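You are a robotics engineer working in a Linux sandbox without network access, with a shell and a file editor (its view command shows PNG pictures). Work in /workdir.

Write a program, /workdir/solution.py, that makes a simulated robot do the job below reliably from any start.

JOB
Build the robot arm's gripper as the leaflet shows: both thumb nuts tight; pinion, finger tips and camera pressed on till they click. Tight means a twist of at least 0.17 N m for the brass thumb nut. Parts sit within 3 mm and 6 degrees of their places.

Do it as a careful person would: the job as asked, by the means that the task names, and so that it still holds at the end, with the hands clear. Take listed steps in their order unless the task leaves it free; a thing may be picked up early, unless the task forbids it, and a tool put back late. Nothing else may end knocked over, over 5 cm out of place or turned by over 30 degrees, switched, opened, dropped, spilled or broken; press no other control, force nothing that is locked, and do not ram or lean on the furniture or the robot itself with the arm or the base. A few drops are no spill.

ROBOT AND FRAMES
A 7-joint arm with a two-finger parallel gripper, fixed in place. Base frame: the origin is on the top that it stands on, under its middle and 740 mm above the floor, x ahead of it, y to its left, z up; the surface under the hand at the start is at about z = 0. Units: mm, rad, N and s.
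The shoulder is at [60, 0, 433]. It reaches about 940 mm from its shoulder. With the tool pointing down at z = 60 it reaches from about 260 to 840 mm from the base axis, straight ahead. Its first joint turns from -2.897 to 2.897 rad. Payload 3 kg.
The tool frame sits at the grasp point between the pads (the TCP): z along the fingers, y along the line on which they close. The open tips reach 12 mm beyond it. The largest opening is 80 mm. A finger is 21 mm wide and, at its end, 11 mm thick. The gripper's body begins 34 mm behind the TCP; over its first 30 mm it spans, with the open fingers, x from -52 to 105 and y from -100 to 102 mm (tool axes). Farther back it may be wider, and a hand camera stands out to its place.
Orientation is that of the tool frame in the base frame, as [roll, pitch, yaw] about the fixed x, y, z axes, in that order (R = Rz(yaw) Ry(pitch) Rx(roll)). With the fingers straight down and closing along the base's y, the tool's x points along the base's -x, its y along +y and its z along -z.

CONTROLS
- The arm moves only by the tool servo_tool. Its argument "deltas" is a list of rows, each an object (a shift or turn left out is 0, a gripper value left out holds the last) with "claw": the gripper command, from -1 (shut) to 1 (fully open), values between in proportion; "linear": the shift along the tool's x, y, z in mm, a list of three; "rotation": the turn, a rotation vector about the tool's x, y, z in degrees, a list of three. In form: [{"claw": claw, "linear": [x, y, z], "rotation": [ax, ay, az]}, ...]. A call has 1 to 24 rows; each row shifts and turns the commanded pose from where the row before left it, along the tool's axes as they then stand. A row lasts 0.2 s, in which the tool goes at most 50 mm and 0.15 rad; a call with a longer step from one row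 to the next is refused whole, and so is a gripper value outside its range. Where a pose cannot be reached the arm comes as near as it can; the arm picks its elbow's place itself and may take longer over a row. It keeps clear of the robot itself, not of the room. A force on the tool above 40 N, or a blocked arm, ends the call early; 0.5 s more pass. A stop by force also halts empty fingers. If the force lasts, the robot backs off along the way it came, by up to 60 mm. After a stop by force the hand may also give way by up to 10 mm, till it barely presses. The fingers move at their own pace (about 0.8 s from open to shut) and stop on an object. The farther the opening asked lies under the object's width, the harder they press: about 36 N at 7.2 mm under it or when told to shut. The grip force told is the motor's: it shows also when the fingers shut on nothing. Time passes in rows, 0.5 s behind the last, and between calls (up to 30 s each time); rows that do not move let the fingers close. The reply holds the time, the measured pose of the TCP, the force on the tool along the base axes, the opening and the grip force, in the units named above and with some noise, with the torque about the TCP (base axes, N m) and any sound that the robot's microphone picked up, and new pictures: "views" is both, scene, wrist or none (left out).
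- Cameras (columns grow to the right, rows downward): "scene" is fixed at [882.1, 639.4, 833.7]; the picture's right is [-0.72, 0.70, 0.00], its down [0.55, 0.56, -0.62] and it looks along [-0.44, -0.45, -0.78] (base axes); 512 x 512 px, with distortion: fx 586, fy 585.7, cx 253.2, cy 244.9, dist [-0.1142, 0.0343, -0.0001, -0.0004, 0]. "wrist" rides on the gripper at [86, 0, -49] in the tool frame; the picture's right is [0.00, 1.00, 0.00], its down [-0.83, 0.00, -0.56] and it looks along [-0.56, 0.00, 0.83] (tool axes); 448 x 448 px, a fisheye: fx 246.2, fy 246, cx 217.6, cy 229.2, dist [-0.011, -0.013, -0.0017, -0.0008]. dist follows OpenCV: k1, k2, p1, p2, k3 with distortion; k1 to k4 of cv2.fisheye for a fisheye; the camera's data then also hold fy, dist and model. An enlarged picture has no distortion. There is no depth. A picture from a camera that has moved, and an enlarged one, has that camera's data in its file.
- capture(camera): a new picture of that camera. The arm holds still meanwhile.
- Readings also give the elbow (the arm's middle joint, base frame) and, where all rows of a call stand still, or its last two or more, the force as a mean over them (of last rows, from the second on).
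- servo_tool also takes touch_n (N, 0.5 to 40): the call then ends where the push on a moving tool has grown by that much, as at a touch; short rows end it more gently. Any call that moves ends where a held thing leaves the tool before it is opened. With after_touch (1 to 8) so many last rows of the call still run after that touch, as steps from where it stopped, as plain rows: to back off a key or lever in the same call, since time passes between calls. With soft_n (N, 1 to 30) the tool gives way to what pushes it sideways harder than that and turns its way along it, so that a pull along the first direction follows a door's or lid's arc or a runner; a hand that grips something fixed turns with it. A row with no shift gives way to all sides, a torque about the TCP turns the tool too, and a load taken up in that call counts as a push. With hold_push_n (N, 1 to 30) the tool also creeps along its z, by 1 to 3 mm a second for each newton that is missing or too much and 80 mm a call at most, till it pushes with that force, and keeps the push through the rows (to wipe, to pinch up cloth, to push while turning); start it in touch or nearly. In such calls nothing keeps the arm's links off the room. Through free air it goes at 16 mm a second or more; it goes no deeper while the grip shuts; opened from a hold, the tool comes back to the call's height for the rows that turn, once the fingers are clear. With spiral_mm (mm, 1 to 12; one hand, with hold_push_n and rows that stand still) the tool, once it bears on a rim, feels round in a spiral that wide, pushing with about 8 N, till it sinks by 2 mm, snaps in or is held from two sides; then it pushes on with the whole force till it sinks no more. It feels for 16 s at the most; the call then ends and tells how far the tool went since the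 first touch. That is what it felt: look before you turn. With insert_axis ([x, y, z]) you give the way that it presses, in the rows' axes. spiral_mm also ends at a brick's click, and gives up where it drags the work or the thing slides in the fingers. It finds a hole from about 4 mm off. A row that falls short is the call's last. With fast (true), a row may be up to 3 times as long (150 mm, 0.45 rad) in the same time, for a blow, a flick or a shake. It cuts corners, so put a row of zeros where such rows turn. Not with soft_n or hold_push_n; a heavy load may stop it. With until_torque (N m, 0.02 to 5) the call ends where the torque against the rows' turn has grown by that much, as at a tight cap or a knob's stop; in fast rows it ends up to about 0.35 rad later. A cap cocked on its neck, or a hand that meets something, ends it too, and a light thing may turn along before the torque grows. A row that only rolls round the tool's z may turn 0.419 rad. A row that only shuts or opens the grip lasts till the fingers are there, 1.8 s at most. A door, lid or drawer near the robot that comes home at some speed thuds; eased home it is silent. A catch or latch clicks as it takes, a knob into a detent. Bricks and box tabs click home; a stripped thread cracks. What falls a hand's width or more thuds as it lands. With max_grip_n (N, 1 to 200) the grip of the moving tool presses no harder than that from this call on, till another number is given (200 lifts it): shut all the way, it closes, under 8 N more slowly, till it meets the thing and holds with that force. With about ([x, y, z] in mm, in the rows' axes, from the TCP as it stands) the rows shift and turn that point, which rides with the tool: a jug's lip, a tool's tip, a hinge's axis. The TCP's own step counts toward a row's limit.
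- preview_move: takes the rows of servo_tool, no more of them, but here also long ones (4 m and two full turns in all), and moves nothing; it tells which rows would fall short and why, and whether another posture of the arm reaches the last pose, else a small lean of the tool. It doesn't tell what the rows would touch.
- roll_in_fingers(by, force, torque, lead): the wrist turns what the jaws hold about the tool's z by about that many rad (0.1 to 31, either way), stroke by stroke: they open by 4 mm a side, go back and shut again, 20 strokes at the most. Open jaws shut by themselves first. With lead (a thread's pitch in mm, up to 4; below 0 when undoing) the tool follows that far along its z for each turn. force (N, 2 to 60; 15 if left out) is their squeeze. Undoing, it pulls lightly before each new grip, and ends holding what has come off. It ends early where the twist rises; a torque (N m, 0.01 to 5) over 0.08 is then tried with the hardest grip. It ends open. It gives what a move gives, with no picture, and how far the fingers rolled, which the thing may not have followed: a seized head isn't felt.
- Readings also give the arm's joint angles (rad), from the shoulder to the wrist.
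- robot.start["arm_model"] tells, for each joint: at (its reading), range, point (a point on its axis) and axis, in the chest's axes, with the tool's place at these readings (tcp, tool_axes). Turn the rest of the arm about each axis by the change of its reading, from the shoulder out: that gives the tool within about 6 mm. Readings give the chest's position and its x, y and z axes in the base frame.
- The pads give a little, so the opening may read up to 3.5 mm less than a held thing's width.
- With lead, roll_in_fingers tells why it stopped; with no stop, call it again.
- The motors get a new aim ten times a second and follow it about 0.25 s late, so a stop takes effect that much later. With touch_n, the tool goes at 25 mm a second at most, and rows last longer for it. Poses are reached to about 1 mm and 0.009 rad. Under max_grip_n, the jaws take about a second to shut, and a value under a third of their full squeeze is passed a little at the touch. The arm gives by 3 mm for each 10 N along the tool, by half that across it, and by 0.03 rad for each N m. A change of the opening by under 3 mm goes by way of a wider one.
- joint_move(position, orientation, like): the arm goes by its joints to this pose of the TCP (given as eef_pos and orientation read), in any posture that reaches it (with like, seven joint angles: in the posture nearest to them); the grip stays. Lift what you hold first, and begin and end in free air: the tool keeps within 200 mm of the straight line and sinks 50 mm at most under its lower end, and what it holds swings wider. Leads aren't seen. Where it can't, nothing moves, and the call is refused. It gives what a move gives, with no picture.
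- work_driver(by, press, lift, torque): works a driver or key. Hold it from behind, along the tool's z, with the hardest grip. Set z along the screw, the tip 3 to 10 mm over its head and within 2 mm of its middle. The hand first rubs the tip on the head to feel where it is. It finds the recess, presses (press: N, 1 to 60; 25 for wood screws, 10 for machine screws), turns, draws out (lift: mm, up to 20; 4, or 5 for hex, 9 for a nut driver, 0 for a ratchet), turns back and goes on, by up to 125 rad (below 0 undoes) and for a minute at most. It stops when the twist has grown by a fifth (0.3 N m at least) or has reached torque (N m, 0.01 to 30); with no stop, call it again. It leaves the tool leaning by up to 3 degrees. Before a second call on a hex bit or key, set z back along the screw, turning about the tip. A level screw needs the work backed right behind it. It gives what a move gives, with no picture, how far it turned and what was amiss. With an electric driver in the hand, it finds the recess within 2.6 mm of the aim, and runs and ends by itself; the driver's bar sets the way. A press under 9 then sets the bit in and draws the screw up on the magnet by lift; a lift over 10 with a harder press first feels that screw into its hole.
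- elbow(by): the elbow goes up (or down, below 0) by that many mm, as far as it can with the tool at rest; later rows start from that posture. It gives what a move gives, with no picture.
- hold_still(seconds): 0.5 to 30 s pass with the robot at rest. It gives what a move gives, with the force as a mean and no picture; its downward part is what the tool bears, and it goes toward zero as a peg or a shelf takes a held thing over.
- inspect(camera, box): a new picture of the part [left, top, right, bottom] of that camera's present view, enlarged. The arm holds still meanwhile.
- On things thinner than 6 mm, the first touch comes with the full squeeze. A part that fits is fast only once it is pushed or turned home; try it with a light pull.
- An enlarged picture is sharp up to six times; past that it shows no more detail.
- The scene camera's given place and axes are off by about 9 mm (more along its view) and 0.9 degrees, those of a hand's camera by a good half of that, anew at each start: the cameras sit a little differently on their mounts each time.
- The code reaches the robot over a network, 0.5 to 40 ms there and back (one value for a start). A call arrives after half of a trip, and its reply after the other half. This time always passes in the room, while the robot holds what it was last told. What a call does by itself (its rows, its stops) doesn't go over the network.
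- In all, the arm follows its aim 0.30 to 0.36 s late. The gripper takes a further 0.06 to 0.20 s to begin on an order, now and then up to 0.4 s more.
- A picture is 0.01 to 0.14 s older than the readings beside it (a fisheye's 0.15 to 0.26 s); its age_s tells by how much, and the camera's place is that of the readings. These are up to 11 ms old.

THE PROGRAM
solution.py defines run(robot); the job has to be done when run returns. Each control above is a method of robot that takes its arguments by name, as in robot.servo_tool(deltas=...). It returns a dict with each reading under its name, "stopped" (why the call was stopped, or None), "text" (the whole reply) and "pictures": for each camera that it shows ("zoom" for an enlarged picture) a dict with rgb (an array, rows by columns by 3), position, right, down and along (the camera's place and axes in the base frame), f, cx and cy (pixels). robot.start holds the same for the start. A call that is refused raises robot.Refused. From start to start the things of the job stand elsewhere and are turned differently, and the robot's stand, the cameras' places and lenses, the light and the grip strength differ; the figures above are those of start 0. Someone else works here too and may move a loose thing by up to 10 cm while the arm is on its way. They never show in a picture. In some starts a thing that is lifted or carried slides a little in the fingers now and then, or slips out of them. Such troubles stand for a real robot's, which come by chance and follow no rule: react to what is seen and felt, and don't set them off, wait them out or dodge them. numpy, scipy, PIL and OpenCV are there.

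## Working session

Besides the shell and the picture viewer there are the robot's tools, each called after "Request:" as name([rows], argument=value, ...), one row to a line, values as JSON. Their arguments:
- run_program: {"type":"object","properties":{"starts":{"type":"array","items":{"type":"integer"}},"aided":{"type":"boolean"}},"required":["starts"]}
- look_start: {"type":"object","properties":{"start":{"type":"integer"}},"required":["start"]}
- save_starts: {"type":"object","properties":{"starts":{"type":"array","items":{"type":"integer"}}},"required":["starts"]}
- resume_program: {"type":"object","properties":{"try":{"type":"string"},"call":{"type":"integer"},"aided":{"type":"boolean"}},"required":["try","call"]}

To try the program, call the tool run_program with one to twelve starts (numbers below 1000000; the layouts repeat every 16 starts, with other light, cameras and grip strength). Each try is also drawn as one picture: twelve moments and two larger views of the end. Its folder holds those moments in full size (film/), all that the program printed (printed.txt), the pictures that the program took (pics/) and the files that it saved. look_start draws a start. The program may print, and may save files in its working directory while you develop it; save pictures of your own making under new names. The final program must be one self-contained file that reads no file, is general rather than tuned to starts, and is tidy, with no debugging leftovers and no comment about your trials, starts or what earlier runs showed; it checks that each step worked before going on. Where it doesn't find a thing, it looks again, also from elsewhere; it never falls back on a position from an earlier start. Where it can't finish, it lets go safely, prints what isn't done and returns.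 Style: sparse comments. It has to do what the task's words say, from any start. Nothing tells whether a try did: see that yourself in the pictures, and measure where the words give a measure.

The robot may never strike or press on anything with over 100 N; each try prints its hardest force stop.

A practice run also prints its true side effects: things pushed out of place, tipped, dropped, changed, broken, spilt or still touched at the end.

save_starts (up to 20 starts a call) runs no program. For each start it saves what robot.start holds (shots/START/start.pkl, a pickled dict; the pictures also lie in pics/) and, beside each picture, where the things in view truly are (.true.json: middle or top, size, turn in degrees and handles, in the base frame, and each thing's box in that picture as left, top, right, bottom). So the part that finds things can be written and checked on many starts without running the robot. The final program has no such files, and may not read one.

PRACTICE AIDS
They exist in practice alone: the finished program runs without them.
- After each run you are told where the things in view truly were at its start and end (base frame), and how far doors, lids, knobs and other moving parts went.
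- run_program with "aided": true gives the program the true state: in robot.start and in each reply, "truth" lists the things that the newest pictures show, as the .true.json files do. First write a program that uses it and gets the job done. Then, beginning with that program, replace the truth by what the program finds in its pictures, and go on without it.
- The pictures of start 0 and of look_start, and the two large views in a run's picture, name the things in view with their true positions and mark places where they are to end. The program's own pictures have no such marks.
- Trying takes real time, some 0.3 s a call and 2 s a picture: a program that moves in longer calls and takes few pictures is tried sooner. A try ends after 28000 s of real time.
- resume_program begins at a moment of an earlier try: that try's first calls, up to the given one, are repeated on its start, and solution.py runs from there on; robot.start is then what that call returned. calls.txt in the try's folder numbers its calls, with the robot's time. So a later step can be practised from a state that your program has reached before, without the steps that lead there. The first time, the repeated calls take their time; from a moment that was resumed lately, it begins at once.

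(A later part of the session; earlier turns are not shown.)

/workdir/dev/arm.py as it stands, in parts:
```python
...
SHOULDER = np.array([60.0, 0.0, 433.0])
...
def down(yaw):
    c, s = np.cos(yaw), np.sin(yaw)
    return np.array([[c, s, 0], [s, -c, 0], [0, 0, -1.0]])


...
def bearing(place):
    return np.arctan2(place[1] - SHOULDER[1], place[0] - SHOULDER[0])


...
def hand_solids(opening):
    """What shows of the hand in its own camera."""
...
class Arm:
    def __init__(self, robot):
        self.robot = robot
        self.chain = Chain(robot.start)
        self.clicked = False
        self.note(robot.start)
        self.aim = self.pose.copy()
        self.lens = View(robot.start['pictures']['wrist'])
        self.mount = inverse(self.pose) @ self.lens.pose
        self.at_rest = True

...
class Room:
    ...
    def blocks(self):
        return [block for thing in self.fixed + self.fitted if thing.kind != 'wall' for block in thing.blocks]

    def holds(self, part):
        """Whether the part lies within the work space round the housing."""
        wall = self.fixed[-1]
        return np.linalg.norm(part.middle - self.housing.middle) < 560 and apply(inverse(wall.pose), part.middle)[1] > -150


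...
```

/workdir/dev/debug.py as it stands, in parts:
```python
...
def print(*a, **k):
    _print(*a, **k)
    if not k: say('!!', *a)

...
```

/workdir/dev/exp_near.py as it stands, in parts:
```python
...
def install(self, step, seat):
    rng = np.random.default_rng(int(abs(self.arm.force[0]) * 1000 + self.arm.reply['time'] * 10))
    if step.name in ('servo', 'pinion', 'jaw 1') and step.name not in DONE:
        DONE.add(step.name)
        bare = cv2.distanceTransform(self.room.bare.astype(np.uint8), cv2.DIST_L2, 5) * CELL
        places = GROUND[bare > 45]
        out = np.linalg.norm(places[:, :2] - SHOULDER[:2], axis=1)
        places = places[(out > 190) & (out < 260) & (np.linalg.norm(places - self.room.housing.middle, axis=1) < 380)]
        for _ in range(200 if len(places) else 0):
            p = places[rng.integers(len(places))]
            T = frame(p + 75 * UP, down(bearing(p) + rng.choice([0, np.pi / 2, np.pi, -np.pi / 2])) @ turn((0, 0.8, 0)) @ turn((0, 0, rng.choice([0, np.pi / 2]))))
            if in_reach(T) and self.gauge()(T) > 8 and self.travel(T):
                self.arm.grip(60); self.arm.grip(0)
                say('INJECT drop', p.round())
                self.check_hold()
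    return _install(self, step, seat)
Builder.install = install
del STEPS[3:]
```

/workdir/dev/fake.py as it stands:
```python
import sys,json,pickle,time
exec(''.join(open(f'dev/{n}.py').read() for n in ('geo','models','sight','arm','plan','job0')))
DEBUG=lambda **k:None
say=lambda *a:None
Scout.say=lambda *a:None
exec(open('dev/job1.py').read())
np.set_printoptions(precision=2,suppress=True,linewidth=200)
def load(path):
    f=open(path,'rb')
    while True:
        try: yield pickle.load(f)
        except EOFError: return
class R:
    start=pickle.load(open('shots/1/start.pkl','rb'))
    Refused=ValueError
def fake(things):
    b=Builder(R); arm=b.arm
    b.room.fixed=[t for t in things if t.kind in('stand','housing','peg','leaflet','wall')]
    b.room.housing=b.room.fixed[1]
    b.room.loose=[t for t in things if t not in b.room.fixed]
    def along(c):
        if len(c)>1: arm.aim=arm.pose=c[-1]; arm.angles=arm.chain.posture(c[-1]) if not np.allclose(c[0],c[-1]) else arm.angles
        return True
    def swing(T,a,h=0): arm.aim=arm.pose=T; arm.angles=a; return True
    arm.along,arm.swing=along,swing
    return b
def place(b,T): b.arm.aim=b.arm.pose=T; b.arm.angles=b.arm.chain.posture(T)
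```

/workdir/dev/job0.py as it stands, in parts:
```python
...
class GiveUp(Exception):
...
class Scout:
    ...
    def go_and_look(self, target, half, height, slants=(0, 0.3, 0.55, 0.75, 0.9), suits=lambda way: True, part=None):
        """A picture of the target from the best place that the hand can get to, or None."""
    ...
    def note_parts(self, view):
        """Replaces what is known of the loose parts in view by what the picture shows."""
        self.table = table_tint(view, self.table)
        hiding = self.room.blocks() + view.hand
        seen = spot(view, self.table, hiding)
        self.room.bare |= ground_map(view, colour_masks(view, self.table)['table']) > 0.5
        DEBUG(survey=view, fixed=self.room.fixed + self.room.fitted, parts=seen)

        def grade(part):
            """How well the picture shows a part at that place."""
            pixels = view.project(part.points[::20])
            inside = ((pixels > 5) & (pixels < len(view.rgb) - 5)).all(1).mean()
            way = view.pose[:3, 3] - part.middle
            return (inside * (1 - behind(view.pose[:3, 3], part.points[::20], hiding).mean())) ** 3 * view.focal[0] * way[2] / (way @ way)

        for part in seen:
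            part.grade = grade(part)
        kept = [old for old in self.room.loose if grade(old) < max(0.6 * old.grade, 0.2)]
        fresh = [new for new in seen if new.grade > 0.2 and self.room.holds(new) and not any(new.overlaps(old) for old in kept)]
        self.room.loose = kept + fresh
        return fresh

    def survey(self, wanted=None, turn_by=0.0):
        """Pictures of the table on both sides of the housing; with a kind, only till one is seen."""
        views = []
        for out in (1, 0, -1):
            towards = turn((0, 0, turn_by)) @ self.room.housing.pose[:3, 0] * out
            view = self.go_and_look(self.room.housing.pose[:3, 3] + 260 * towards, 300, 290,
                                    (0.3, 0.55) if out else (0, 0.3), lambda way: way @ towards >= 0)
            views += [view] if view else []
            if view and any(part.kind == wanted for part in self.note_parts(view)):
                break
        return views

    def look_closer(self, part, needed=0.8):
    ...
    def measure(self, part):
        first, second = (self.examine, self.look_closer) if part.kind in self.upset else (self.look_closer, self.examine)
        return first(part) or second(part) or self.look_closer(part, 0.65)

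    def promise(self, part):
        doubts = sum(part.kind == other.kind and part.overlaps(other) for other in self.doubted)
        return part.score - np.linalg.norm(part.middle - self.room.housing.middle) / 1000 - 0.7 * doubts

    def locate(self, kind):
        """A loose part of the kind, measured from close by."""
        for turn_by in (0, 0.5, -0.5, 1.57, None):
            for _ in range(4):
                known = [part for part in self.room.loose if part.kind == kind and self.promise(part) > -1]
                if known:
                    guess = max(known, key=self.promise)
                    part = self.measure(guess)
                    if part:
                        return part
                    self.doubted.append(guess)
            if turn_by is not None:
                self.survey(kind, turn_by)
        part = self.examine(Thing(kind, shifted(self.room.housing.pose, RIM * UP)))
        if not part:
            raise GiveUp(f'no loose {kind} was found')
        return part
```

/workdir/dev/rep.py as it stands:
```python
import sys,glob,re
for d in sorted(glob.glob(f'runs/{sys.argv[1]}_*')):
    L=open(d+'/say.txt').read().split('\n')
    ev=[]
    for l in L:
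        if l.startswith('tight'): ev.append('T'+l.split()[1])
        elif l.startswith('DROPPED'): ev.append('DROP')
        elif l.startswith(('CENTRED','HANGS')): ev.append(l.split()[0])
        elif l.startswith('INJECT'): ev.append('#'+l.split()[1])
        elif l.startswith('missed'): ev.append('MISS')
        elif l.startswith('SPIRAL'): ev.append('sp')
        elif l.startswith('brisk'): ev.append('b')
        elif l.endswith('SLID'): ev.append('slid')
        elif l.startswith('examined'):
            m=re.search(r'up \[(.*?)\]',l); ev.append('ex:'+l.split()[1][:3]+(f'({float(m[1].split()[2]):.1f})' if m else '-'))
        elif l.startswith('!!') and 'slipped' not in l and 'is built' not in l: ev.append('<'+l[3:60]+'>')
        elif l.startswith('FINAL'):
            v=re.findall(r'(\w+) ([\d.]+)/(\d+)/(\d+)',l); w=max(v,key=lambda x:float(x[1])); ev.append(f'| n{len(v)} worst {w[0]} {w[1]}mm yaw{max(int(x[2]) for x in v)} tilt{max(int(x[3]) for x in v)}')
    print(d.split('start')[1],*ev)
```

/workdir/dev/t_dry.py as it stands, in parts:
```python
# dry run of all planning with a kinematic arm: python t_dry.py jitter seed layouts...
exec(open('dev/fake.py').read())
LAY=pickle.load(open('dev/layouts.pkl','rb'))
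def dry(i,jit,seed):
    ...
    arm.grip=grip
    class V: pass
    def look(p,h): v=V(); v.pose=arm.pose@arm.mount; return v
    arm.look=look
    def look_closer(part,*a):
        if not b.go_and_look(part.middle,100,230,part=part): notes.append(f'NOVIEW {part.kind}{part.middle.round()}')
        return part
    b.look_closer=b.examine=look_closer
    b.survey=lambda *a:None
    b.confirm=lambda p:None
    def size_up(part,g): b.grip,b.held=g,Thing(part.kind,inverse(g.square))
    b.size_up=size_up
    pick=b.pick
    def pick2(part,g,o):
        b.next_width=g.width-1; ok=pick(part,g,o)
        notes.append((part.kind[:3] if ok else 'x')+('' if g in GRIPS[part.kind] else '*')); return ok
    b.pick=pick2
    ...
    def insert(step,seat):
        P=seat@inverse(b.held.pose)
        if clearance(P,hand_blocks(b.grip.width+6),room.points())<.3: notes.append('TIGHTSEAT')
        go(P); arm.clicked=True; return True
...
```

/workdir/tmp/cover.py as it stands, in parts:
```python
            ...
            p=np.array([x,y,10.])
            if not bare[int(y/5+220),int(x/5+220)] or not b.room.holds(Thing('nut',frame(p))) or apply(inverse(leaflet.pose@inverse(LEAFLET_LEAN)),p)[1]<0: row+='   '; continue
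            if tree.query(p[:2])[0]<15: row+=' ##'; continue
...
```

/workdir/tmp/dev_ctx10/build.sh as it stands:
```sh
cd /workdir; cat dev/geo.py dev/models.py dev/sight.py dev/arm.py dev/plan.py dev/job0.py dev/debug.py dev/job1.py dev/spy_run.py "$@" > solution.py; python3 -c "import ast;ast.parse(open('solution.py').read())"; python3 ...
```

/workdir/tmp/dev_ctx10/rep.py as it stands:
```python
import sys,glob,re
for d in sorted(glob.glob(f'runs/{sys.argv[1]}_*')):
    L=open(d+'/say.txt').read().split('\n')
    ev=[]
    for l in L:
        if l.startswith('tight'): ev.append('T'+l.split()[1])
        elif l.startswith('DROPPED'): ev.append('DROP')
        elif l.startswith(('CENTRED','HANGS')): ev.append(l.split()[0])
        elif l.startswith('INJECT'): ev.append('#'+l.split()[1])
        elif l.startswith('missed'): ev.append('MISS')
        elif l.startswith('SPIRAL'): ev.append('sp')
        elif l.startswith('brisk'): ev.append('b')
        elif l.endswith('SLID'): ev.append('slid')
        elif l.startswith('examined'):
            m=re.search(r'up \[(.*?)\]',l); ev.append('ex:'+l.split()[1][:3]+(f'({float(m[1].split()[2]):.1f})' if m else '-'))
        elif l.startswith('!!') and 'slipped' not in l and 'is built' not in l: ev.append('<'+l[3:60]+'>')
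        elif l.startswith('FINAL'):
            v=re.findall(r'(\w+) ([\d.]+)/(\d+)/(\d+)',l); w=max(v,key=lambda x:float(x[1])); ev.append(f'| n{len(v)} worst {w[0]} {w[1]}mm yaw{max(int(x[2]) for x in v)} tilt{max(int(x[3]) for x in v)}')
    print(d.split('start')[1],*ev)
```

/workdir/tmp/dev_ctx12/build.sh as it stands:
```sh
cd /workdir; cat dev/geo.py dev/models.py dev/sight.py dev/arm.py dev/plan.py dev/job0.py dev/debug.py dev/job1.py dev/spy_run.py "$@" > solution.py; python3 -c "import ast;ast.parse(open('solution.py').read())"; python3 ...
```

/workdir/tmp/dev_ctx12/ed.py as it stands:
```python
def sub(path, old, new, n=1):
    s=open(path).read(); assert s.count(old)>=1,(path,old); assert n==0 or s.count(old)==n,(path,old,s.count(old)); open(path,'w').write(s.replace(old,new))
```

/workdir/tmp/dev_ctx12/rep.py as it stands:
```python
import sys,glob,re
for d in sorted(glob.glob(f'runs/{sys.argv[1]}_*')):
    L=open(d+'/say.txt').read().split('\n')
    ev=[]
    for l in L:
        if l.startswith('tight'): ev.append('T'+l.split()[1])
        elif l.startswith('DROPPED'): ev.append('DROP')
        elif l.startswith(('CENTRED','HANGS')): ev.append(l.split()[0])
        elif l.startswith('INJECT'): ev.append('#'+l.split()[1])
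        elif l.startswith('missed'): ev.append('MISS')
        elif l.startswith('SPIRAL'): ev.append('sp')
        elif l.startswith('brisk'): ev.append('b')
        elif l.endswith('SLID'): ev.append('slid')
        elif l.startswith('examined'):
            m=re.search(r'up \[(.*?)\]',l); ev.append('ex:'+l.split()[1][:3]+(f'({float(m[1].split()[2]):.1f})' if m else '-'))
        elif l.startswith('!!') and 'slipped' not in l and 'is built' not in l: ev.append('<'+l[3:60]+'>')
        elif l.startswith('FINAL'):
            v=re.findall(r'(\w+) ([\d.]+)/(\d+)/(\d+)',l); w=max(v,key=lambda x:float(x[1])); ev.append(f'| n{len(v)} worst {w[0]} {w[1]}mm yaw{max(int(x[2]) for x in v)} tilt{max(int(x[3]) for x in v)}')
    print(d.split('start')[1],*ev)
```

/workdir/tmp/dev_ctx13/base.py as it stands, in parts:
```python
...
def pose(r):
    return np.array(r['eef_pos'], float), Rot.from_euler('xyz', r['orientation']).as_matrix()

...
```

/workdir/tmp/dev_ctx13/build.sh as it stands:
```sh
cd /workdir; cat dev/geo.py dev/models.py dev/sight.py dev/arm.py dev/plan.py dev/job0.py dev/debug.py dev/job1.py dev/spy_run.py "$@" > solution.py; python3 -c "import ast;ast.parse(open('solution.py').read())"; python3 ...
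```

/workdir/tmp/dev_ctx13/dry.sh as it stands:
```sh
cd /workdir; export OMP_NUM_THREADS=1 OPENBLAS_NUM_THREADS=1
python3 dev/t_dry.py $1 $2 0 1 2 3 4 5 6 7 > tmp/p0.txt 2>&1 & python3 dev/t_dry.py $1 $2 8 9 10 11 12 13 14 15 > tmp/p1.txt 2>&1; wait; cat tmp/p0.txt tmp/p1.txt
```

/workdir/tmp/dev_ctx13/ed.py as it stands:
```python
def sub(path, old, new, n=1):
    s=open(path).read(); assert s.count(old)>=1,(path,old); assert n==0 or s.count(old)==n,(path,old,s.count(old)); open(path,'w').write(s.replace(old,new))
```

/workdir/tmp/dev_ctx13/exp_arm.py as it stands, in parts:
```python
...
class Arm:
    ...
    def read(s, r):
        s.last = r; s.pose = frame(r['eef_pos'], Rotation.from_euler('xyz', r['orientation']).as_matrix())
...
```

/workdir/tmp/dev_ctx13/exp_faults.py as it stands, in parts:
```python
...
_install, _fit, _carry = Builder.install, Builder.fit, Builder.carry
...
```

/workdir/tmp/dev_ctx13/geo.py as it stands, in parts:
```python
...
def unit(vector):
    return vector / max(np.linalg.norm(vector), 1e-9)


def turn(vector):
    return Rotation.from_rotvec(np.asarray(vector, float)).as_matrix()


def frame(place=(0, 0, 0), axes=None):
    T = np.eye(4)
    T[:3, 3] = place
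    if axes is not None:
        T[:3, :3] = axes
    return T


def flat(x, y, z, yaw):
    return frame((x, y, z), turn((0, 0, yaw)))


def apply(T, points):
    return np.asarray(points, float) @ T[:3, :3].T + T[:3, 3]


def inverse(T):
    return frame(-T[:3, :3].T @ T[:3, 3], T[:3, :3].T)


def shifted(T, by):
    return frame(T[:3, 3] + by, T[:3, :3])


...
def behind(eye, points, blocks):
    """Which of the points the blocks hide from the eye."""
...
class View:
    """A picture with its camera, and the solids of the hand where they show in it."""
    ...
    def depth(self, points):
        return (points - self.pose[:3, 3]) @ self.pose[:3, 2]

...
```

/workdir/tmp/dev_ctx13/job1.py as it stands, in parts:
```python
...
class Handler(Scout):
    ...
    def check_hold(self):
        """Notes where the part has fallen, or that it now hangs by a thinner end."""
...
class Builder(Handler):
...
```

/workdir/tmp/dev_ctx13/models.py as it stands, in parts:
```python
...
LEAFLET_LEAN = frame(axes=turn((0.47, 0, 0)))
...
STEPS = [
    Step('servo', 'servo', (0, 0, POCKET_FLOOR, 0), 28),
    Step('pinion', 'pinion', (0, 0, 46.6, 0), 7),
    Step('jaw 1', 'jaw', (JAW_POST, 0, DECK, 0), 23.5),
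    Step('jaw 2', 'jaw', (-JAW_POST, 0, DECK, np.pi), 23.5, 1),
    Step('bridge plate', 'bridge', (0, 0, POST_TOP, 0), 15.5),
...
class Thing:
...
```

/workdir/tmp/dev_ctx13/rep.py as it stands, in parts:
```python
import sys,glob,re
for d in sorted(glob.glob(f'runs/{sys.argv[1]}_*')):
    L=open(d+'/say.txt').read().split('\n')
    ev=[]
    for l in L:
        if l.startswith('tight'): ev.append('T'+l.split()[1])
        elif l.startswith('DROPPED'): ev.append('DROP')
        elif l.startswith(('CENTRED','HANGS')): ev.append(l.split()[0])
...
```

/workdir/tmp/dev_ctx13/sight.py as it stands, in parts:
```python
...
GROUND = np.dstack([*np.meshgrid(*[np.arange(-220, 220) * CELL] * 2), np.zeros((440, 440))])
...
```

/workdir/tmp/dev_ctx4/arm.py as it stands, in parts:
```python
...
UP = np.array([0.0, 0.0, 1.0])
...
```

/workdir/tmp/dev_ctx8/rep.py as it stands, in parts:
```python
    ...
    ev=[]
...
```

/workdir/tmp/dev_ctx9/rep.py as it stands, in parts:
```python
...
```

View /workdir/tmp/a.png

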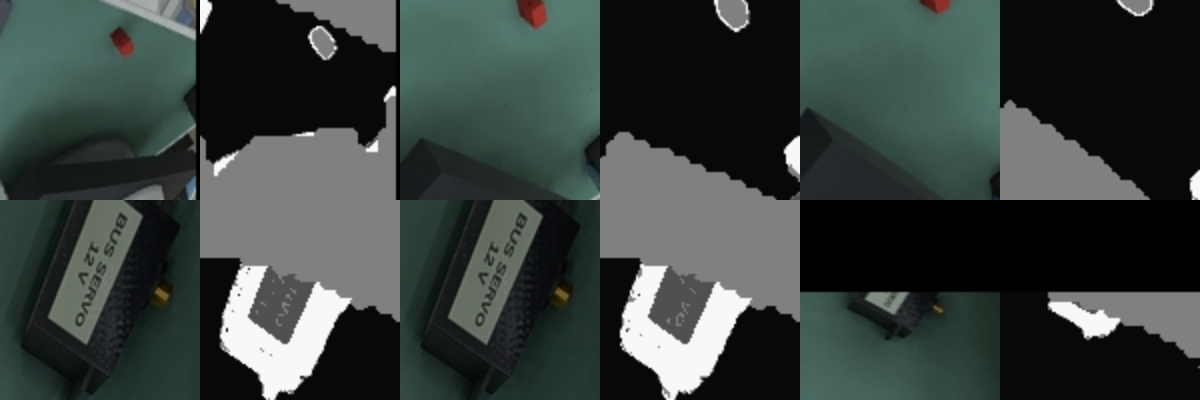

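```bash
cd /workdir && grep -n "holds(\|survey(" dev/{arm,plan,job0,job1,t_dry}.py && cat > tmp/e.py <<'EOF'
import sys; sys.path.insert(0,'dev')
from ed import sub
sub('dev/arm.py', '''    def holds(self, part):
        """Whether the part lies within the work space round the housing."""
        wall = self.fixed[-1]
        return np.linalg.norm(part.middle - self.housing.middle) < 560 and apply(inverse(wall.pose), part.middle)[1] > -150
''', '''    def holds(self, place):
        """Whether the place lies within the work space round the housing."""
        wall = self.fixed[-1]
        return np.linalg.norm(place - self.housing.middle) < 560 and apply(inverse(wall.pose), place)[1] > -150
''')
sub('dev/job0.py', 'self.room.holds(new) and', 'self.room.holds(new.middle) and')
sub('dev/job0.py', '''    def survey(self, wanted=None, turn_by=0.0):
        """Pictures of the table on both sides of the housing; with a kind, only till one is seen."""
        views = []
        for out in (1, 0, -1):
            towards = turn((0, 0, turn_by)) @ self.room.housing.pose[:3, 0] * out
            view = self.go_and_look(self.room.housing.pose[:3, 3] + 260 * towards, 300, 290,
                                    (0.3, 0.55) if out else (0, 0.3), lambda way: way @ towards >= 0)
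            views += [view] if view else []
            if view and any(part.kind == wanted for part in self.note_parts(view)):
                break
        return views
''', '''    def survey(self):
        """Pictures of the table on both sides of the housing."""
        views = []
        for out in (1, 0, -1):
            towards = self.room.housing.pose[:3, 0] * out
            view = self.go_and_look(self.room.housing.pose[:3, 3] + 260 * towards, 300, 290,
                                    (0.3, 0.55) if out else (0, 0.3), lambda way: way @ towards >= 0)
            if view:
                self.note_parts(view)
                views.append(view)
        return views

    def comb(self, start):
        """Yields pictures of the table, patch by patch from start outward, till all within reach has been seen."""
        places = GROUND[::8, ::8][ndimage.binary_closing(self.room.bare, iterations=10)[::8, ::8]] + 8 * UP
        places = places[[self.room.holds(place) and 130 < np.hypot(*(place - SHOULDER)[:2]) < 860 for place in places]]
        while len(places):
            target = places[np.argmin(np.linalg.norm(places - start, axis=1))]
            view, gaps = self.go_and_look(target, 300, 260), np.linalg.norm(places - target, axis=1)
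            seen = gaps < 60
            if view:
                eye = view.pose[:3, 3]
                central = view.depth(places) > 0.7 * np.linalg.norm(places - eye, axis=1)
                seen |= (gaps < 170) & central & ~behind(eye, places, self.room.blocks() + view.hand)
                yield view
            places = places[~seen]
''')
sub('dev/job0.py', '''        for turn_by in (0, 0.5, -0.5, 1.57, None):
            for _ in range(4):
                known = [part for part in self.room.loose if part.kind == kind and self.promise(part) > -1]
                if known:
                    guess = max(known, key=self.promise)
                    part = self.measure(guess)
                    if part:
                        return part
                    self.doubted.append(guess)
            if turn_by is not None:
                self.survey(kind, turn_by)
''', '''        for view in chain([None], self.comb((self.best_guess(kind) or self.room.housing).middle)):
            if view:
                self.note_parts(view)
            for guess in islice(iter(lambda: self.best_guess(kind), None), 4):
                part = self.measure(guess)
                if part:
                    return part
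                self.doubted.append(guess)
''')
sub('dev/job0.py', '''    def locate(self, kind):''', '''    def best_guess(self, kind):
        return max((part for part in self.room.loose if part.kind == kind and self.promise(part) > -1), key=self.promise, default=None)

    def locate(self, kind):''')
sub('dev/t_dry.py','b.survey=lambda *a:None','b.comb=lambda *a:iter(())')
sub('tmp/cover.py',"holds(Thing('nut',frame(p)))","holds(p)")
sub('dev/exp_near.py','del STEPS[3:]','''_fit = Builder.fit
def fit(self, step):
    if len(self.room.fitted) >= 3: raise GiveUp('fixture end')
    return _fit(self, step)
Builder.fit = fit''')
EOF
python3 tmp/e.py && cat > tmp/comb.py <<'EOF'
exec(open('dev/fake.py').read())
LAY=pickle.load(open('dev/layouts.pkl','rb'))
for i in map(int,sys.argv[1:]):
    d=LAY[i]
    housing=Thing('housing',d['H']); leaflet=Thing('leaflet',d['L'])
    back=apply(inverse(housing.pose),leaflet.pose[:3,3])[1]
    b=fake([Thing('stand',np.eye(4)),housing,Thing('peg',d['H']),leaflet,Thing('wall',housing.pose@flat(0,back,0,np.pi*(back>0)))]+[Thing(*p[:2]) for p in d['parts']])
    b.room.bare=d['bare']; arm=b.arm
    place(b,frame((*housing.pose[:2,3],300),down(np.pi+bearing(housing.middle))))
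    def look(p,h):
        v=View(R.start['pictures']['wrist']); v.pose=arm.pose@arm.mount; v.hand=[(s,arm.pose) for s in hand_solids(40)]; v.t=p; return v
    arm.look=look; arm.bumped=False; arm.reply=dict(stopped=None); t=time.time()
    L=[apply(inverse(housing.pose),v.t)[:2].round().astype(int).tolist() for v in b.comb(housing.middle)]
    print(i,len(L),round(time.time()-t),'s',str(L).replace(' ',''),flush=True)
EOF
export OMP_NUM_THREADS=1; python3 tmp/comb.py 0 3 6 7 > tmp/p0.txt & python3 tmp/comb.py 2 9 13 15 > tmp/p1.txt; wait; cat tmp/p0.txt tmp/p1.txt
```

```text
dev/arm.py:261:    def holds(self, part):
dev/job0.py:119:        views = self.survey()
dev/job0.py:176:        fresh = [new for new in seen if new.grade > 0.2 and self.room.holds(new) and not any(new.overlaps(old) for old in kept)]
dev/job0.py:180:    def survey(self, wanted=None, turn_by=0.0):
dev/job0.py:245:                self.survey(kind, turn_by)
0 21 3 s [[0,69],[-80,29],[-40,-91],[160,-11],[-160,-51],[0,-171],[-120,-131],[160,-91],[80,-211],[-200,-131],[-200,149],[240,149],[-280,109],[-280,-131],[320,69],[280,-211],[120,-331],[-360,29],[360,-131],[-440,-11],[-520,29]]
3 21 4 s [[11,51],[-17,-91],[-102,-6],[-158,51],[-158,-62],[181,-6],[-102,-175],[153,-147],[96,-204],[-187,-147],[-271,-6],[238,164],[-271,-119],[-300,136],[-328,51],[209,-260],[351,51],[351,-62],[379,-147],[294,-289],[-498,107]]
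6 21 3 s [[2,77],[2,-83],[82,37],[82,-83],[-158,-3],[162,-3],[162,-123],[-158,-163],[242,37],[242,-123],[282,-43],[-238,157],[202,-203],[-318,-83],[-198,-283],[-358,-3],[362,-3],[322,197],[402,197],[482,157],[522,77]]
7 23 5 s [[68,-24],[11,-80],[11,89],[-102,-80],[-102,89],[-187,61],[181,146],[-187,-165],[237,-80],[-187,174],[181,-193],[-243,-109],[-243,118],[-272,33],[-300,-52],[153,-278],[-328,146],[351,89],[-357,-222],[351,-250],[237,-363],[-413,174],[-441,-193]]
2 23 3 s [[17,-85],[-68,-56],[-39,85],[102,0],[102,113],[187,-28],[74,-198],[159,170],[-237,0],[215,-113],[244,85],[-237,-113],[272,-56],[300,28],[300,-141],[-294,170],[215,-283],[357,85],[-209,-311],[328,-226],[-294,-283],[300,-368],[526,28]]
9 23 4 s [[40,40],[-80,40],[-80,-80],[-160,0],[120,-120],[-160,-120],[80,-200],[200,120],[-240,0],[240,40],[-240,-80],[-200,-200],[200,-200],[-320,0],[-280,-160],[240,-280],[360,-120],[-400,0],[400,-40],[240,-360],[-440,80],[400,-240],[-440,-280]]
13 23 5 s [[16,63],[100,34],[-41,-107],[44,-135],[157,-22],[-182,34],[-13,-192],[157,147],[214,-79],[-126,-192],[-154,176],[129,-220],[242,119],[298,6],[-296,-135],[242,-220],[-352,-22],[327,147],[327,-192],[298,-277],[-380,-164],[-267,-333],[496,-135]]
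15 22 3 s [[66,2],[-19,-83],[-76,87],[-104,-111],[-161,2],[-104,172],[122,172],[-189,143],[235,-55],[-217,-111],[-246,-26],[264,30],[179,-224],[-274,115],[-302,30],[-302,-83],[292,115],[-359,-26],[-302,-196],[292,-281],[-387,172],[-444,2]]
```

```bash
cd /workdir && cat > tmp/e.py <<'EOF'
import sys; sys.path.insert(0,'dev')
from ed import sub
sub('dev/exp_near.py', '''        places = places[(out > 190) & (out < 260) & (np.linalg.norm(places - self.room.housing.middle, axis=1) < 380)]''',
'''        front = apply(inverse(self.room.fixed[3].pose @ inverse(LEAFLET_LEAN)), places)[:, 1]
        places = places[(out > 190) & (out < 700) & (front > 40) & (np.linalg.norm(places - self.room.housing.middle, axis=1) < 380)]''')
sub('dev/exp_near.py', '''                self.check_hold()
''', '''                try:
                    self.check_hold()
                finally:
                    lost = self.room.loose[-1]
                    lost.pose = shifted(lost.pose, 190 * unit((self.room.housing.middle - lost.middle) * (1, 1, 0)))
''')
EOF
python3 tmp/e.py && sh dev/build.sh dev/exp_near.py
```

```text
(no output)
```

Request:
run_program(starts=[528,530,531,534,535,537,541,543], aided=true)

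```text
start 528: the program ran to its end; ended at 787 s after 471 calls; force stops 0; side effects: none; picture: runs/074_start528/film.png
truly, at the start (base frame, mm): black gripper servo middle [559.0, 328.0, 23.0], turned 78.0 degrees; blue toothed jaw middle [782.0, 256.0, 29.0], turned 73.0 degrees; blue toothed jaw middle [328.0, 145.0, 29.0], turned 17.0 degrees; grey bridge plate middle [145.0, 198.0, 8.0], turned -3.0 degrees; orange pinion middle [502.0, 74.0, 6.0], turned -92.0 degrees; red finger tip middle [355.0, 291.0, 12.0], turned -165.0 degrees; red finger tip middle [402.0, 183.0, 12.0], turned 26.0 degrees; brass thumb nut middle [579.0, 264.0, 7.0], turned -120.0 degrees; brass thumb nut middle [372.0, 337.0, 7.0], turned 147.0 degrees; green camera middle [438.0, 314.0, 14.0], turned -22.0 degrees
truly, at the end (base frame, mm): black gripper servo middle [490.0, 190.0, 30.0], turned 180.0 degrees; blue toothed jaw middle [503.0, 201.0, 63.0], turned -1.0 degrees; blue toothed jaw middle [773.0, 151.0, 29.0], turned 53.0 degrees; grey bridge plate middle [145.0, 198.0, 8.0], turned -3.0 degrees; orange pinion middle [500.0, 190.0, 52.0], turned 68.0 degrees; red finger tip middle [355.0, 291.0, 12.0], turned -165.0 degrees; red finger tip middle [402.0, 183.0, 12.0], turned 26.0 degrees; brass thumb nut middle [579.0, 264.0, 7.0], turned -120.0 degrees; brass thumb nut middle [372.0, 337.0, 7.0], turned 147.0 degrees; green camera middle [438.0, 314.0, 14.0], turned -22.0 degrees; leaflet middle [388.0, -107.0, 133.0], turned 180.0 degrees
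Servo: the servo slipped out of the fingers.
Pinion: the pinion slipped out of the fingers.
Jaw 1: the jaw slipped out of the fingers.
Stopped: fixture end.
Not fitted: jaw 2, bridge plate, thumb nut 1, thumb nut 2, finger tip 1, finger tip 2, camera.

start 530: the program ran to its end; ended at 1313 s after 777 calls; force stops 0; side effects: none; picture: runs/074_start530/film.png
truly, at the start (base frame, mm): black gripper servo middle [275.0, 6.0, 23.0], turned -16.0 degrees; blue toothed jaw middle [424.0, 48.0, 29.0], turned -73.0 degrees; blue toothed jaw middle [501.0, 116.0, 29.0], turned -42.0 degrees; grey bridge plate middle [548.0, 506.0, 8.0], turned 74.0 degrees; orange pinion middle [561.0, 226.0, 6.0], turned 172.0 degrees; red finger tip middle [552.0, 155.0, 12.0], turned 26.0 degrees; red finger tip middle [649.0, 411.0, 12.0], turned 97.0 degrees; brass thumb nut middle [625.0, 272.0, 7.0], turned -178.0 degrees; brass thumb nut middle [310.0, 318.0, 7.0], turned -21.0 degrees; green camera middle [581.0, 291.0, 14.0], turned -131.0 degrees
truly, at the end (base frame, mm): black gripper servo middle [460.0, 262.0, 30.0], turned 44.0 degrees; blue toothed jaw middle [268.0, -52.0, 29.0], turned 85.0 degrees; blue toothed jaw middle [458.0, 245.0, 63.0], turned -135.0 degrees; grey bridge plate middle [548.0, 506.0, 8.0], turned 74.0 degrees; orange pinion middle [452.0, 255.0, 52.0], turned -24.0 degrees; red finger tip middle [552.0, 155.0, 12.0], turned 26.0 degrees; red finger tip middle [649.0, 411.0, 12.0], turned 97.0 degrees; brass thumb nut middle [625.0, 272.0, 7.0], turned -178.0 degrees; brass thumb nut middle [310.0, 318.0, 7.0], turned -21.0 degrees; green camera middle [581.0, 291.0, 14.0], turned -131.0 degrees; leaflet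 middle [223.0, 470.0, 133.0], turned 41.0 degrees
Servo: the servo slipped out of the fingers.
Pinion: the pinion slipped out of the fingers.
Jaw 1: the jaw slipped out of the fingers.
Stopped: fixture end.
Not fitted: jaw 2, bridge plate, thumb nut 1, thumb nut 2, finger tip 1, finger tip 2, camera.

start 531: the program ran to its end; ended at 781 s after 480 calls; force stops 0; side effects: none; picture: runs/074_start531/film.png
truly, at the start (base frame, mm): black gripper servo middle [493.0, -200.0, 23.0], turned -26.0 degrees; blue toothed jaw middle [673.0, -553.0, 29.0], turned 127.0 degrees; blue toothed jaw middle [476.0, -452.0, 29.0], turned 86.0 degrees; grey bridge plate middle [237.0, -139.0, 8.0], turned 120.0 degrees; orange pinion middle [645.0, -401.0, 6.0], turned -179.0 degrees; red finger tip middle [497.0, -366.0, 12.0], turned 46.0 degrees; red finger tip middle [255.0, 31.0, 12.0], turned -39.0 degrees; brass thumb nut middle [395.0, -184.0, 8.0], turned 153.0 degrees; brass thumb nut middle [327.0, -143.0, 7.0], turned 84.0 degrees; green camera middle [435.0, -74.0, 14.0], turned -35.0 degrees
truly, at the end (base frame, mm): black gripper servo middle [410.0, -283.0, 30.0], turned 135.0 degrees; blue toothed jaw middle [427.0, -283.0, 63.0], turned -45.0 degrees; blue toothed jaw middle [594.0, -292.0, 29.0], turned 114.0 degrees; grey bridge plate middle [237.0, -139.0, 8.0], turned 120.0 degrees; orange pinion middle [417.0, -290.0, 52.0], turned 158.0 degrees; red finger tip middle [497.0, -366.0, 12.0], turned 46.0 degrees; red finger tip middle [255.0, 31.0, 12.0], turned -39.0 degrees; brass thumb nut middle [395.0, -184.0, 8.0], turned 153.0 degrees; brass thumb nut middle [327.0, -143.0, 7.0], turned 84.0 degrees; green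 camera middle [435.0, -74.0, 14.0], turned -35.0 degrees; leaflet middle [214.0, -469.0, 133.0], turned 132.0 degrees
Servo: the servo slipped out of the fingers.
Pinion: the pinion slipped out of the fingers.
Jaw 1: the jaw slipped out of the fingers.
Stopped: fixture end.
Not fitted: jaw 2, bridge plate, thumb nut 1, thumb nut 2, finger tip 1, finger tip 2, camera.

start 534: the program ran to its end; ended at 523 s after 370 calls; force stops 0; side effects: none; picture: runs/074_start534/film.png
truly, at the start (base frame, mm): black gripper servo middle [253.0, -129.0, 23.0], turned -5.0 degrees; blue toothed jaw middle [442.0, -215.0, 29.0], turned 173.0 degrees; blue toothed jaw middle [548.0, -218.0, 29.0], turned 0.0 degrees; grey bridge plate middle [618.0, -75.0, 8.0], turned 34.0 degrees; orange pinion middle [312.0, -194.0, 6.0], turned -170.0 degrees; red finger tip middle [599.0, -165.0, 12.0], turned 135.0 degrees; red finger tip middle [811.0, -152.0, 12.0], turned -55.0 degrees; brass thumb nut middle [682.0, -184.0, 7.0], turned -40.0 degrees; brass thumb nut middle [495.0, -271.0, 7.0], turned -92.0 degrees; green camera middle [648.0, -277.0, 14.0], turned -105.0 degrees; leaflet middle [476.0, 129.0, 133.0], turned -1.0 degrees
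truly, at the end (base frame, mm): black gripper servo middle [510.0, -140.0, 30.0], turned 0.0 degrees; blue toothed jaw middle [243.0, -101.0, 29.0], turned 64.0 degrees; blue toothed jaw middle [497.0, -152.0, 63.0], turned 180.0 degrees; grey bridge plate middle [618.0, -75.0, 8.0], turned 34.0 degrees; orange pinion middle [500.0, -140.0, 52.0], turned 113.0 degrees; red finger tip middle [599.0, -165.0, 12.0], turned 135.0 degrees; red finger tip middle [811.0, -152.0, 12.0], turned -55.0 degrees; brass thumb nut middle [682.0, -184.0, 7.0], turned -40.0 degrees; brass thumb nut middle [495.0, -271.0, 7.0], turned -92.0 degrees; green camera middle [648.0, -277.0, 14.0], turned -105.0 degrees; leaflet middle [476.0, 129.0, 133.0], turned -1.0 degrees
Servo: the servo slipped out of the fingers.
Pinion: the pinion slipped out of the fingers.
Jaw 1: the jaw slipped out of the fingers.
Stopped: fixture end.
Not fitted: jaw 2, bridge plate, thumb nut 1, thumb nut 2, finger tip 1, finger tip 2, camera.

start 535: the program ran to its end; ended at 415 s after 278 calls; force stops 1, the hardest at 40 N; side effects: none; picture: runs/074_start535/film.png
truly, at the start (base frame, mm): black gripper servo middle [422.0, 164.0, 23.0], turned 65.0 degrees; blue toothed jaw middle [470.0, 246.0, 29.0], turned -49.0 degrees; blue toothed jaw middle [659.0, 449.0, 29.0], turned 25.0 degrees; grey bridge plate middle [108.0, 169.0, 8.0], turned -6.0 degrees; orange pinion middle [505.0, 504.0, 6.0], turned 14.0 degrees; red finger tip middle [225.0, 111.0, 12.0], turned -78.0 degrees; red finger tip middle [343.0, 32.0, 12.0], turned -142.0 degrees; brass thumb nut middle [227.0, 270.0, 7.0], turned -46.0 degrees; brass thumb nut middle [310.0, 397.0, 7.0], turned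 -28.0 degrees; green camera middle [240.0, 223.0, 14.0], turned 86.0 degrees
truly, at the end (base frame, mm): black gripper servo middle [389.0, 304.0, 30.0], turned -135.0 degrees; blue toothed jaw middle [600.0, 350.0, 29.0], turned -115.0 degrees; blue toothed jaw middle [659.0, 449.0, 29.0], turned 25.0 degrees; grey bridge plate middle [108.0, 169.0, 8.0], turned -6.0 degrees; orange pinion middle [396.0, 311.0, 52.0], turned 45.0 degrees; red finger tip middle [225.0, 111.0, 12.0], turned -78.0 degrees; red finger tip middle [343.0, 32.0, 12.0], turned -142.0 degrees; brass thumb nut middle [227.0, 270.0, 7.0], turned -46.0 degrees; brass thumb nut middle [310.0, 397.0, 7.0], turned -28.0 degrees; green camera middle [240.0, 223.0, 14.0], turned 86.0 degrees; leaflet middle [594.0, 68.0, 133.0], turned -135.0 degrees
Servo: the servo slipped out of the fingers.
Pinion: the pinion slipped out of the fingers.
Stopped: the hand met something on its way.
Not fitted: jaw 1, jaw 2, bridge plate, thumb nut 1, thumb nut 2, finger tip 1, finger tip 2, camera.

start 537: the program ran to its end; ended at 606 s after 401 calls; force stops 0; side effects: none; picture: runs/074_start537/film.png
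truly, at the start (base frame, mm): black gripper servo middle [728.0, 74.0, 23.0], turned 68.0 degrees; blue toothed jaw middle [534.0, 269.0, 29.0], turned -67.0 degrees; blue toothed jaw middle [830.0, 207.0, 29.0], turned -86.0 degrees; grey bridge plate middle [375.0, 219.0, 8.0], turned -73.0 degrees; orange pinion middle [606.0, 79.0, 6.0], turned 164.0 degrees; red finger tip middle [597.0, 252.0, 12.0], turned 180.0 degrees; red finger tip middle [645.0, 143.0, 12.0], turned -64.0 degrees; brass thumb nut middle [417.0, 26.0, 7.0], turned 20.0 degrees; brass thumb nut middle [287.0, 310.0, 7.0], turned 165.0 degrees; green camera middle [440.0, 287.0, 14.0], turned -112.0 degrees; leaflet middle [543.0, -173.0, 133.0], turned -167.0 degrees
truly, at the end (base frame, mm): black gripper servo middle [490.0, 140.0, 30.0], turned 179.0 degrees; blue toothed jaw middle [235.0, 279.0, 20.0], turned -24.0 degrees; blue toothed jaw middle [503.0, 151.0, 63.0], turned 0.0 degrees; grey bridge plate middle [375.0, 219.0, 8.0], turned -73.0 degrees; orange pinion middle [500.0, 140.0, 52.0], turned -44.0 degrees; red finger tip middle [597.0, 252.0, 12.0], turned 180.0 degrees; red finger tip middle [645.0, 143.0, 12.0], turned -64.0 degrees; brass thumb nut middle [417.0, 26.0, 7.0], turned 20.0 degrees; brass thumb nut middle [287.0, 310.0, 7.0], turned 165.0 degrees; green camera middle [440.0, 287.0, 14.0], turned -112.0 degrees; leaflet middle [543.0, -173.0, 133.0], turned -167.0 degrees
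Servo: the servo slipped out of the fingers.
Servo: the servo slipped out of the fingers.
Pinion: the pinion slipped out of the fingers.
Jaw 1: the jaw slipped out of the fingers.
Jaw 1: the jaw slipped out of the fingers.
Jaw 1: it does not sit right in the fingers.
Stopped: fixture end.
Not fitted: jaw 2, bridge plate, thumb nut 1, thumb nut 2, finger tip 1, finger tip 2, camera.

start 541: the program ran to its end; ended at 993 s after 604 calls; force stops 0; side effects: none; picture: runs/074_start541/film.png
truly, at the start (base frame, mm): black gripper servo middle [477.0, -414.0, 23.0], turned 38.0 degrees; blue toothed jaw middle [220.0, -247.0, 29.0], turned -174.0 degrees; blue toothed jaw middle [252.0, -40.0, 29.0], turned 70.0 degrees; grey bridge plate middle [668.0, -409.0, 8.0], turned 19.0 degrees; orange pinion middle [286.0, -112.0, 6.0], turned -63.0 degrees; red finger tip middle [352.0, -377.0, 12.0], turned -16.0 degrees; red finger tip middle [477.0, -485.0, 12.0], turned -82.0 degrees; brass thumb nut middle [416.0, -161.0, 7.0], turned 143.0 degrees; brass thumb nut middle [666.0, -516.0, 7.0], turned 144.0 degrees; green camera middle [530.0, -281.0, 14.0], turned -156.0 degrees; leaflet middle [558.0, -65.0, 133.0], turned -50.0 degrees
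truly, at the end (base frame, mm): black gripper servo middle [403.0, -318.0, 30.0], turned -45.0 degrees; blue toothed jaw middle [331.0, -172.0, 29.0], turned 64.0 degrees; blue toothed jaw middle [386.0, -317.0, 63.0], turned 135.0 degrees; grey bridge plate middle [668.0, -409.0, 8.0], turned 19.0 degrees; orange pinion middle [396.0, -311.0, 52.0], turned 68.0 degrees; red finger tip middle [352.0, -377.0, 12.0], turned -16.0 degrees; red finger tip middle [477.0, -485.0, 12.0], turned -82.0 degrees; brass thumb nut middle [416.0, -161.0, 7.0], turned 143.0 degrees; brass thumb nut middle [666.0, -516.0, 7.0], turned 144.0 degrees; green camera middle [530.0, -281.0, 14.0], turned -156.0 degrees; leaflet middle [558.0, -65.0, 133.0], turned -50.0 degrees
Servo: the servo slipped out of the fingers.
Servo: it is not seen in its place.
Pinion: the pinion slipped out of the fingers.
Jaw 1: the jaw slipped out of the fingers.
Jaw 1: the fingers did not close on the jaw.
Stopped: fixture end.
Not fitted: jaw 2, bridge plate, thumb nut 1, thumb nut 2, finger tip 1, finger tip 2, camera.

start 543: the program ran to its end; ended at 1000 s after 645 calls; force stops 0; side effects: none; picture: runs/074_start543/film.png
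truly, at the start (base frame, mm): black gripper servo middle [100.0, 371.0, 23.0], turned 63.0 degrees; blue toothed jaw middle [402.0, 749.0, 29.0], turned 179.0 degrees; blue toothed jaw middle [536.0, 661.0, 29.0], turned -165.0 degrees; grey bridge plate middle [221.0, 303.0, 8.0], turned -83.0 degrees; orange pinion middle [307.0, 581.0, 6.0], turned 71.0 degrees; red finger tip middle [337.0, 399.0, 12.0], turned 131.0 degrees; red finger tip middle [261.0, 131.0, 12.0], turned -31.0 degrees; brass thumb nut middle [-48.0, 295.0, 7.0], turned 63.0 degrees; brass thumb nut middle [29.0, 337.0, 7.0], turned -124.0 degrees; green camera middle [123.0, 267.0, 14.0], turned -8.0 degrees; leaflet middle [529.0, 298.0, 133.0], turned -144.0 degrees
truly, at the end (base frame, mm): black gripper servo middle [248.0, 446.0, 30.0], turned -135.0 degrees; blue toothed jaw middle [445.0, 487.0, 20.0], turned 176.0 degrees; blue toothed jaw middle [248.0, 463.0, 63.0], turned 45.0 degrees; grey bridge plate middle [221.0, 303.0, 8.0], turned -83.0 degrees; orange pinion middle [255.0, 453.0, 52.0], turned -45.0 degrees; red finger tip middle [337.0, 399.0, 12.0], turned 131.0 degrees; red finger tip middle [261.0, 131.0, 12.0], turned -31.0 degrees; brass thumb nut middle [-48.0, 295.0, 7.0], turned 63.0 degrees; brass thumb nut middle [29.0, 337.0, 7.0], turned -124.0 degrees; green camera middle [123.0, 267.0, 14.0], turned -8.0 degrees; leaflet middle [529.0, 298.0, 133.0], turned -144.0 degrees
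Servo: the servo slipped out of the fingers.
Pinion: the pinion slipped out of the fingers.
Pinion: the pinion slipped out of the fingers.
Pinion: the pinion slipped out of the fingers.
Pinion: the pinion slipped out of the fingers.
Jaw 1: the jaw slipped out of the fingers.
Stopped: fixture end.
Not fitted: jaw 2, bridge plate, thumb nut 1, thumb nut 2, finger tip 1, finger tip 2, camera.
```

```bash
cd /workdir && python3 dev/rep.py 074
```

```text
528 #drop DROP ex:ser- ex:ser(-0.0) ex:ser(0.0) ex:ser(1.0) #drop DROP ex:pin- ex:pin(-1.0) ex:pin(-0.0) ex:pin(1.0) slid #drop DROP ex:jaw- ex:jaw(1.0) ex:jaw(0.0) ex:jaw(0.8) ex:jaw(1.0) <Stopped: fixture end.> <Not fitted: jaw 2, bridge plate, thumb nut 1, thumb nut 2>
530 #drop DROP ex:ser- ex:ser(0.2) ex:ser(1.0) #drop DROP ex:pin- ex:pin(-1.0) ex:pin(0.0) ex:pin(-1.0) ex:pin(-0.0) ex:pin(-1.0) ex:pin(-0.0) ex:pin(-1.0) ex:pin(-1.0) ex:pin(-0.0) ex:pin(-1.0) ex:pin(-0.0) ex:pin(-1.0) ex:pin(-0.0) ex:pin(-1.0) ex:pin(0.0) ex:pin(1.0) #drop DROP ex:jaw- ex:jaw(1.0) <Stopped: fixture end.> <Not fitted: jaw 2, bridge plate, thumb nut 1, thumb nut 2>
531 #drop DROP ex:ser- ex:ser(-0.0) ex:ser(-0.0) ex:ser(1.0) #drop DROP ex:pin- ex:pin(1.0) #drop DROP ex:jaw- ex:jaw(1.0) ex:jaw(0.9) ex:jaw(0.9) ex:jaw(0.9) ex:jaw(1.0) <Stopped: fixture end.> <Not fitted: jaw 2, bridge plate, thumb nut 1, thumb nut 2>
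534 #drop DROP ex:ser- ex:ser(1.0) ex:ser(1.0) #drop DROP ex:pin- ex:pin(1.0) ex:pin(1.0) #drop DROP ex:jaw- ex:jaw(1.0) <Stopped: fixture end.> <Not fitted: jaw 2, bridge plate, thumb nut 1, thumb nut 2>
535 #drop DROP ex:ser- ex:ser(0.0) ex:ser- #drop DROP ex:pin- ex:pin(1.0) <Stopped: the hand met something on its way.> <Not fitted: jaw 1, jaw 2, bridge plate, thumb nut 1, thum>
537 #drop DROP ex:ser- ex:ser(0.2) DROP ex:ser(-0.0) ex:ser(1.0) #drop DROP ex:pin- ex:pin(1.0) #drop DROP ex:jaw- ex:jaw(1.0) DROP ex:jaw(1.0) slid <Jaw 1: it does not sit right in the fingers.> ex:jaw(1.0) <Stopped: fixture end.> <Not fitted: jaw 2, bridge plate, thumb nut 1, thumb nut 2>
541 #drop DROP ex:ser- ex:ser(0.3) ex:ser(1.0) ex:ser(1.0) <Servo: it is not seen in its place.> ex:ser(1.0) ex:ser(1.0) #drop DROP ex:pin- ex:pin(-1.0) ex:pin(0.0) ex:pin(1.0) #drop DROP ex:jaw- ex:jaw(1.0) ex:jaw(-0.6) ex:jaw(-0.0) MISS <Jaw 1: the fingers did not close on the jaw.> ex:jaw(-0.0) ex:jaw(0.0) ex:jaw(1.0) <Stopped: fixture end.> <Not fitted: jaw 2, bridge plate, thumb nut 1, thumb nut 2>
543 #drop DROP ex:ser- ex:ser- ex:ser(0.3) ex:ser(1.0) #drop DROP ex:pin- ex:pin(-1.0) ex:pin(0.0) ex:pin(1.0) DROP ex:pin- ex:pin(1.0) DROP ex:pin- ex:pin(-0.0) ex:pin(1.0) DROP ex:pin- ex:pin(1.0) #drop DROP ex:jaw- ex:jaw(1.0) ex:jaw(-0.0) ex:jaw(-0.0) ex:jaw(1.0) <Stopped: fixture end.> <Not fitted: jaw 2, bridge plate, thumb nut 1, thumb nut 2>
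```

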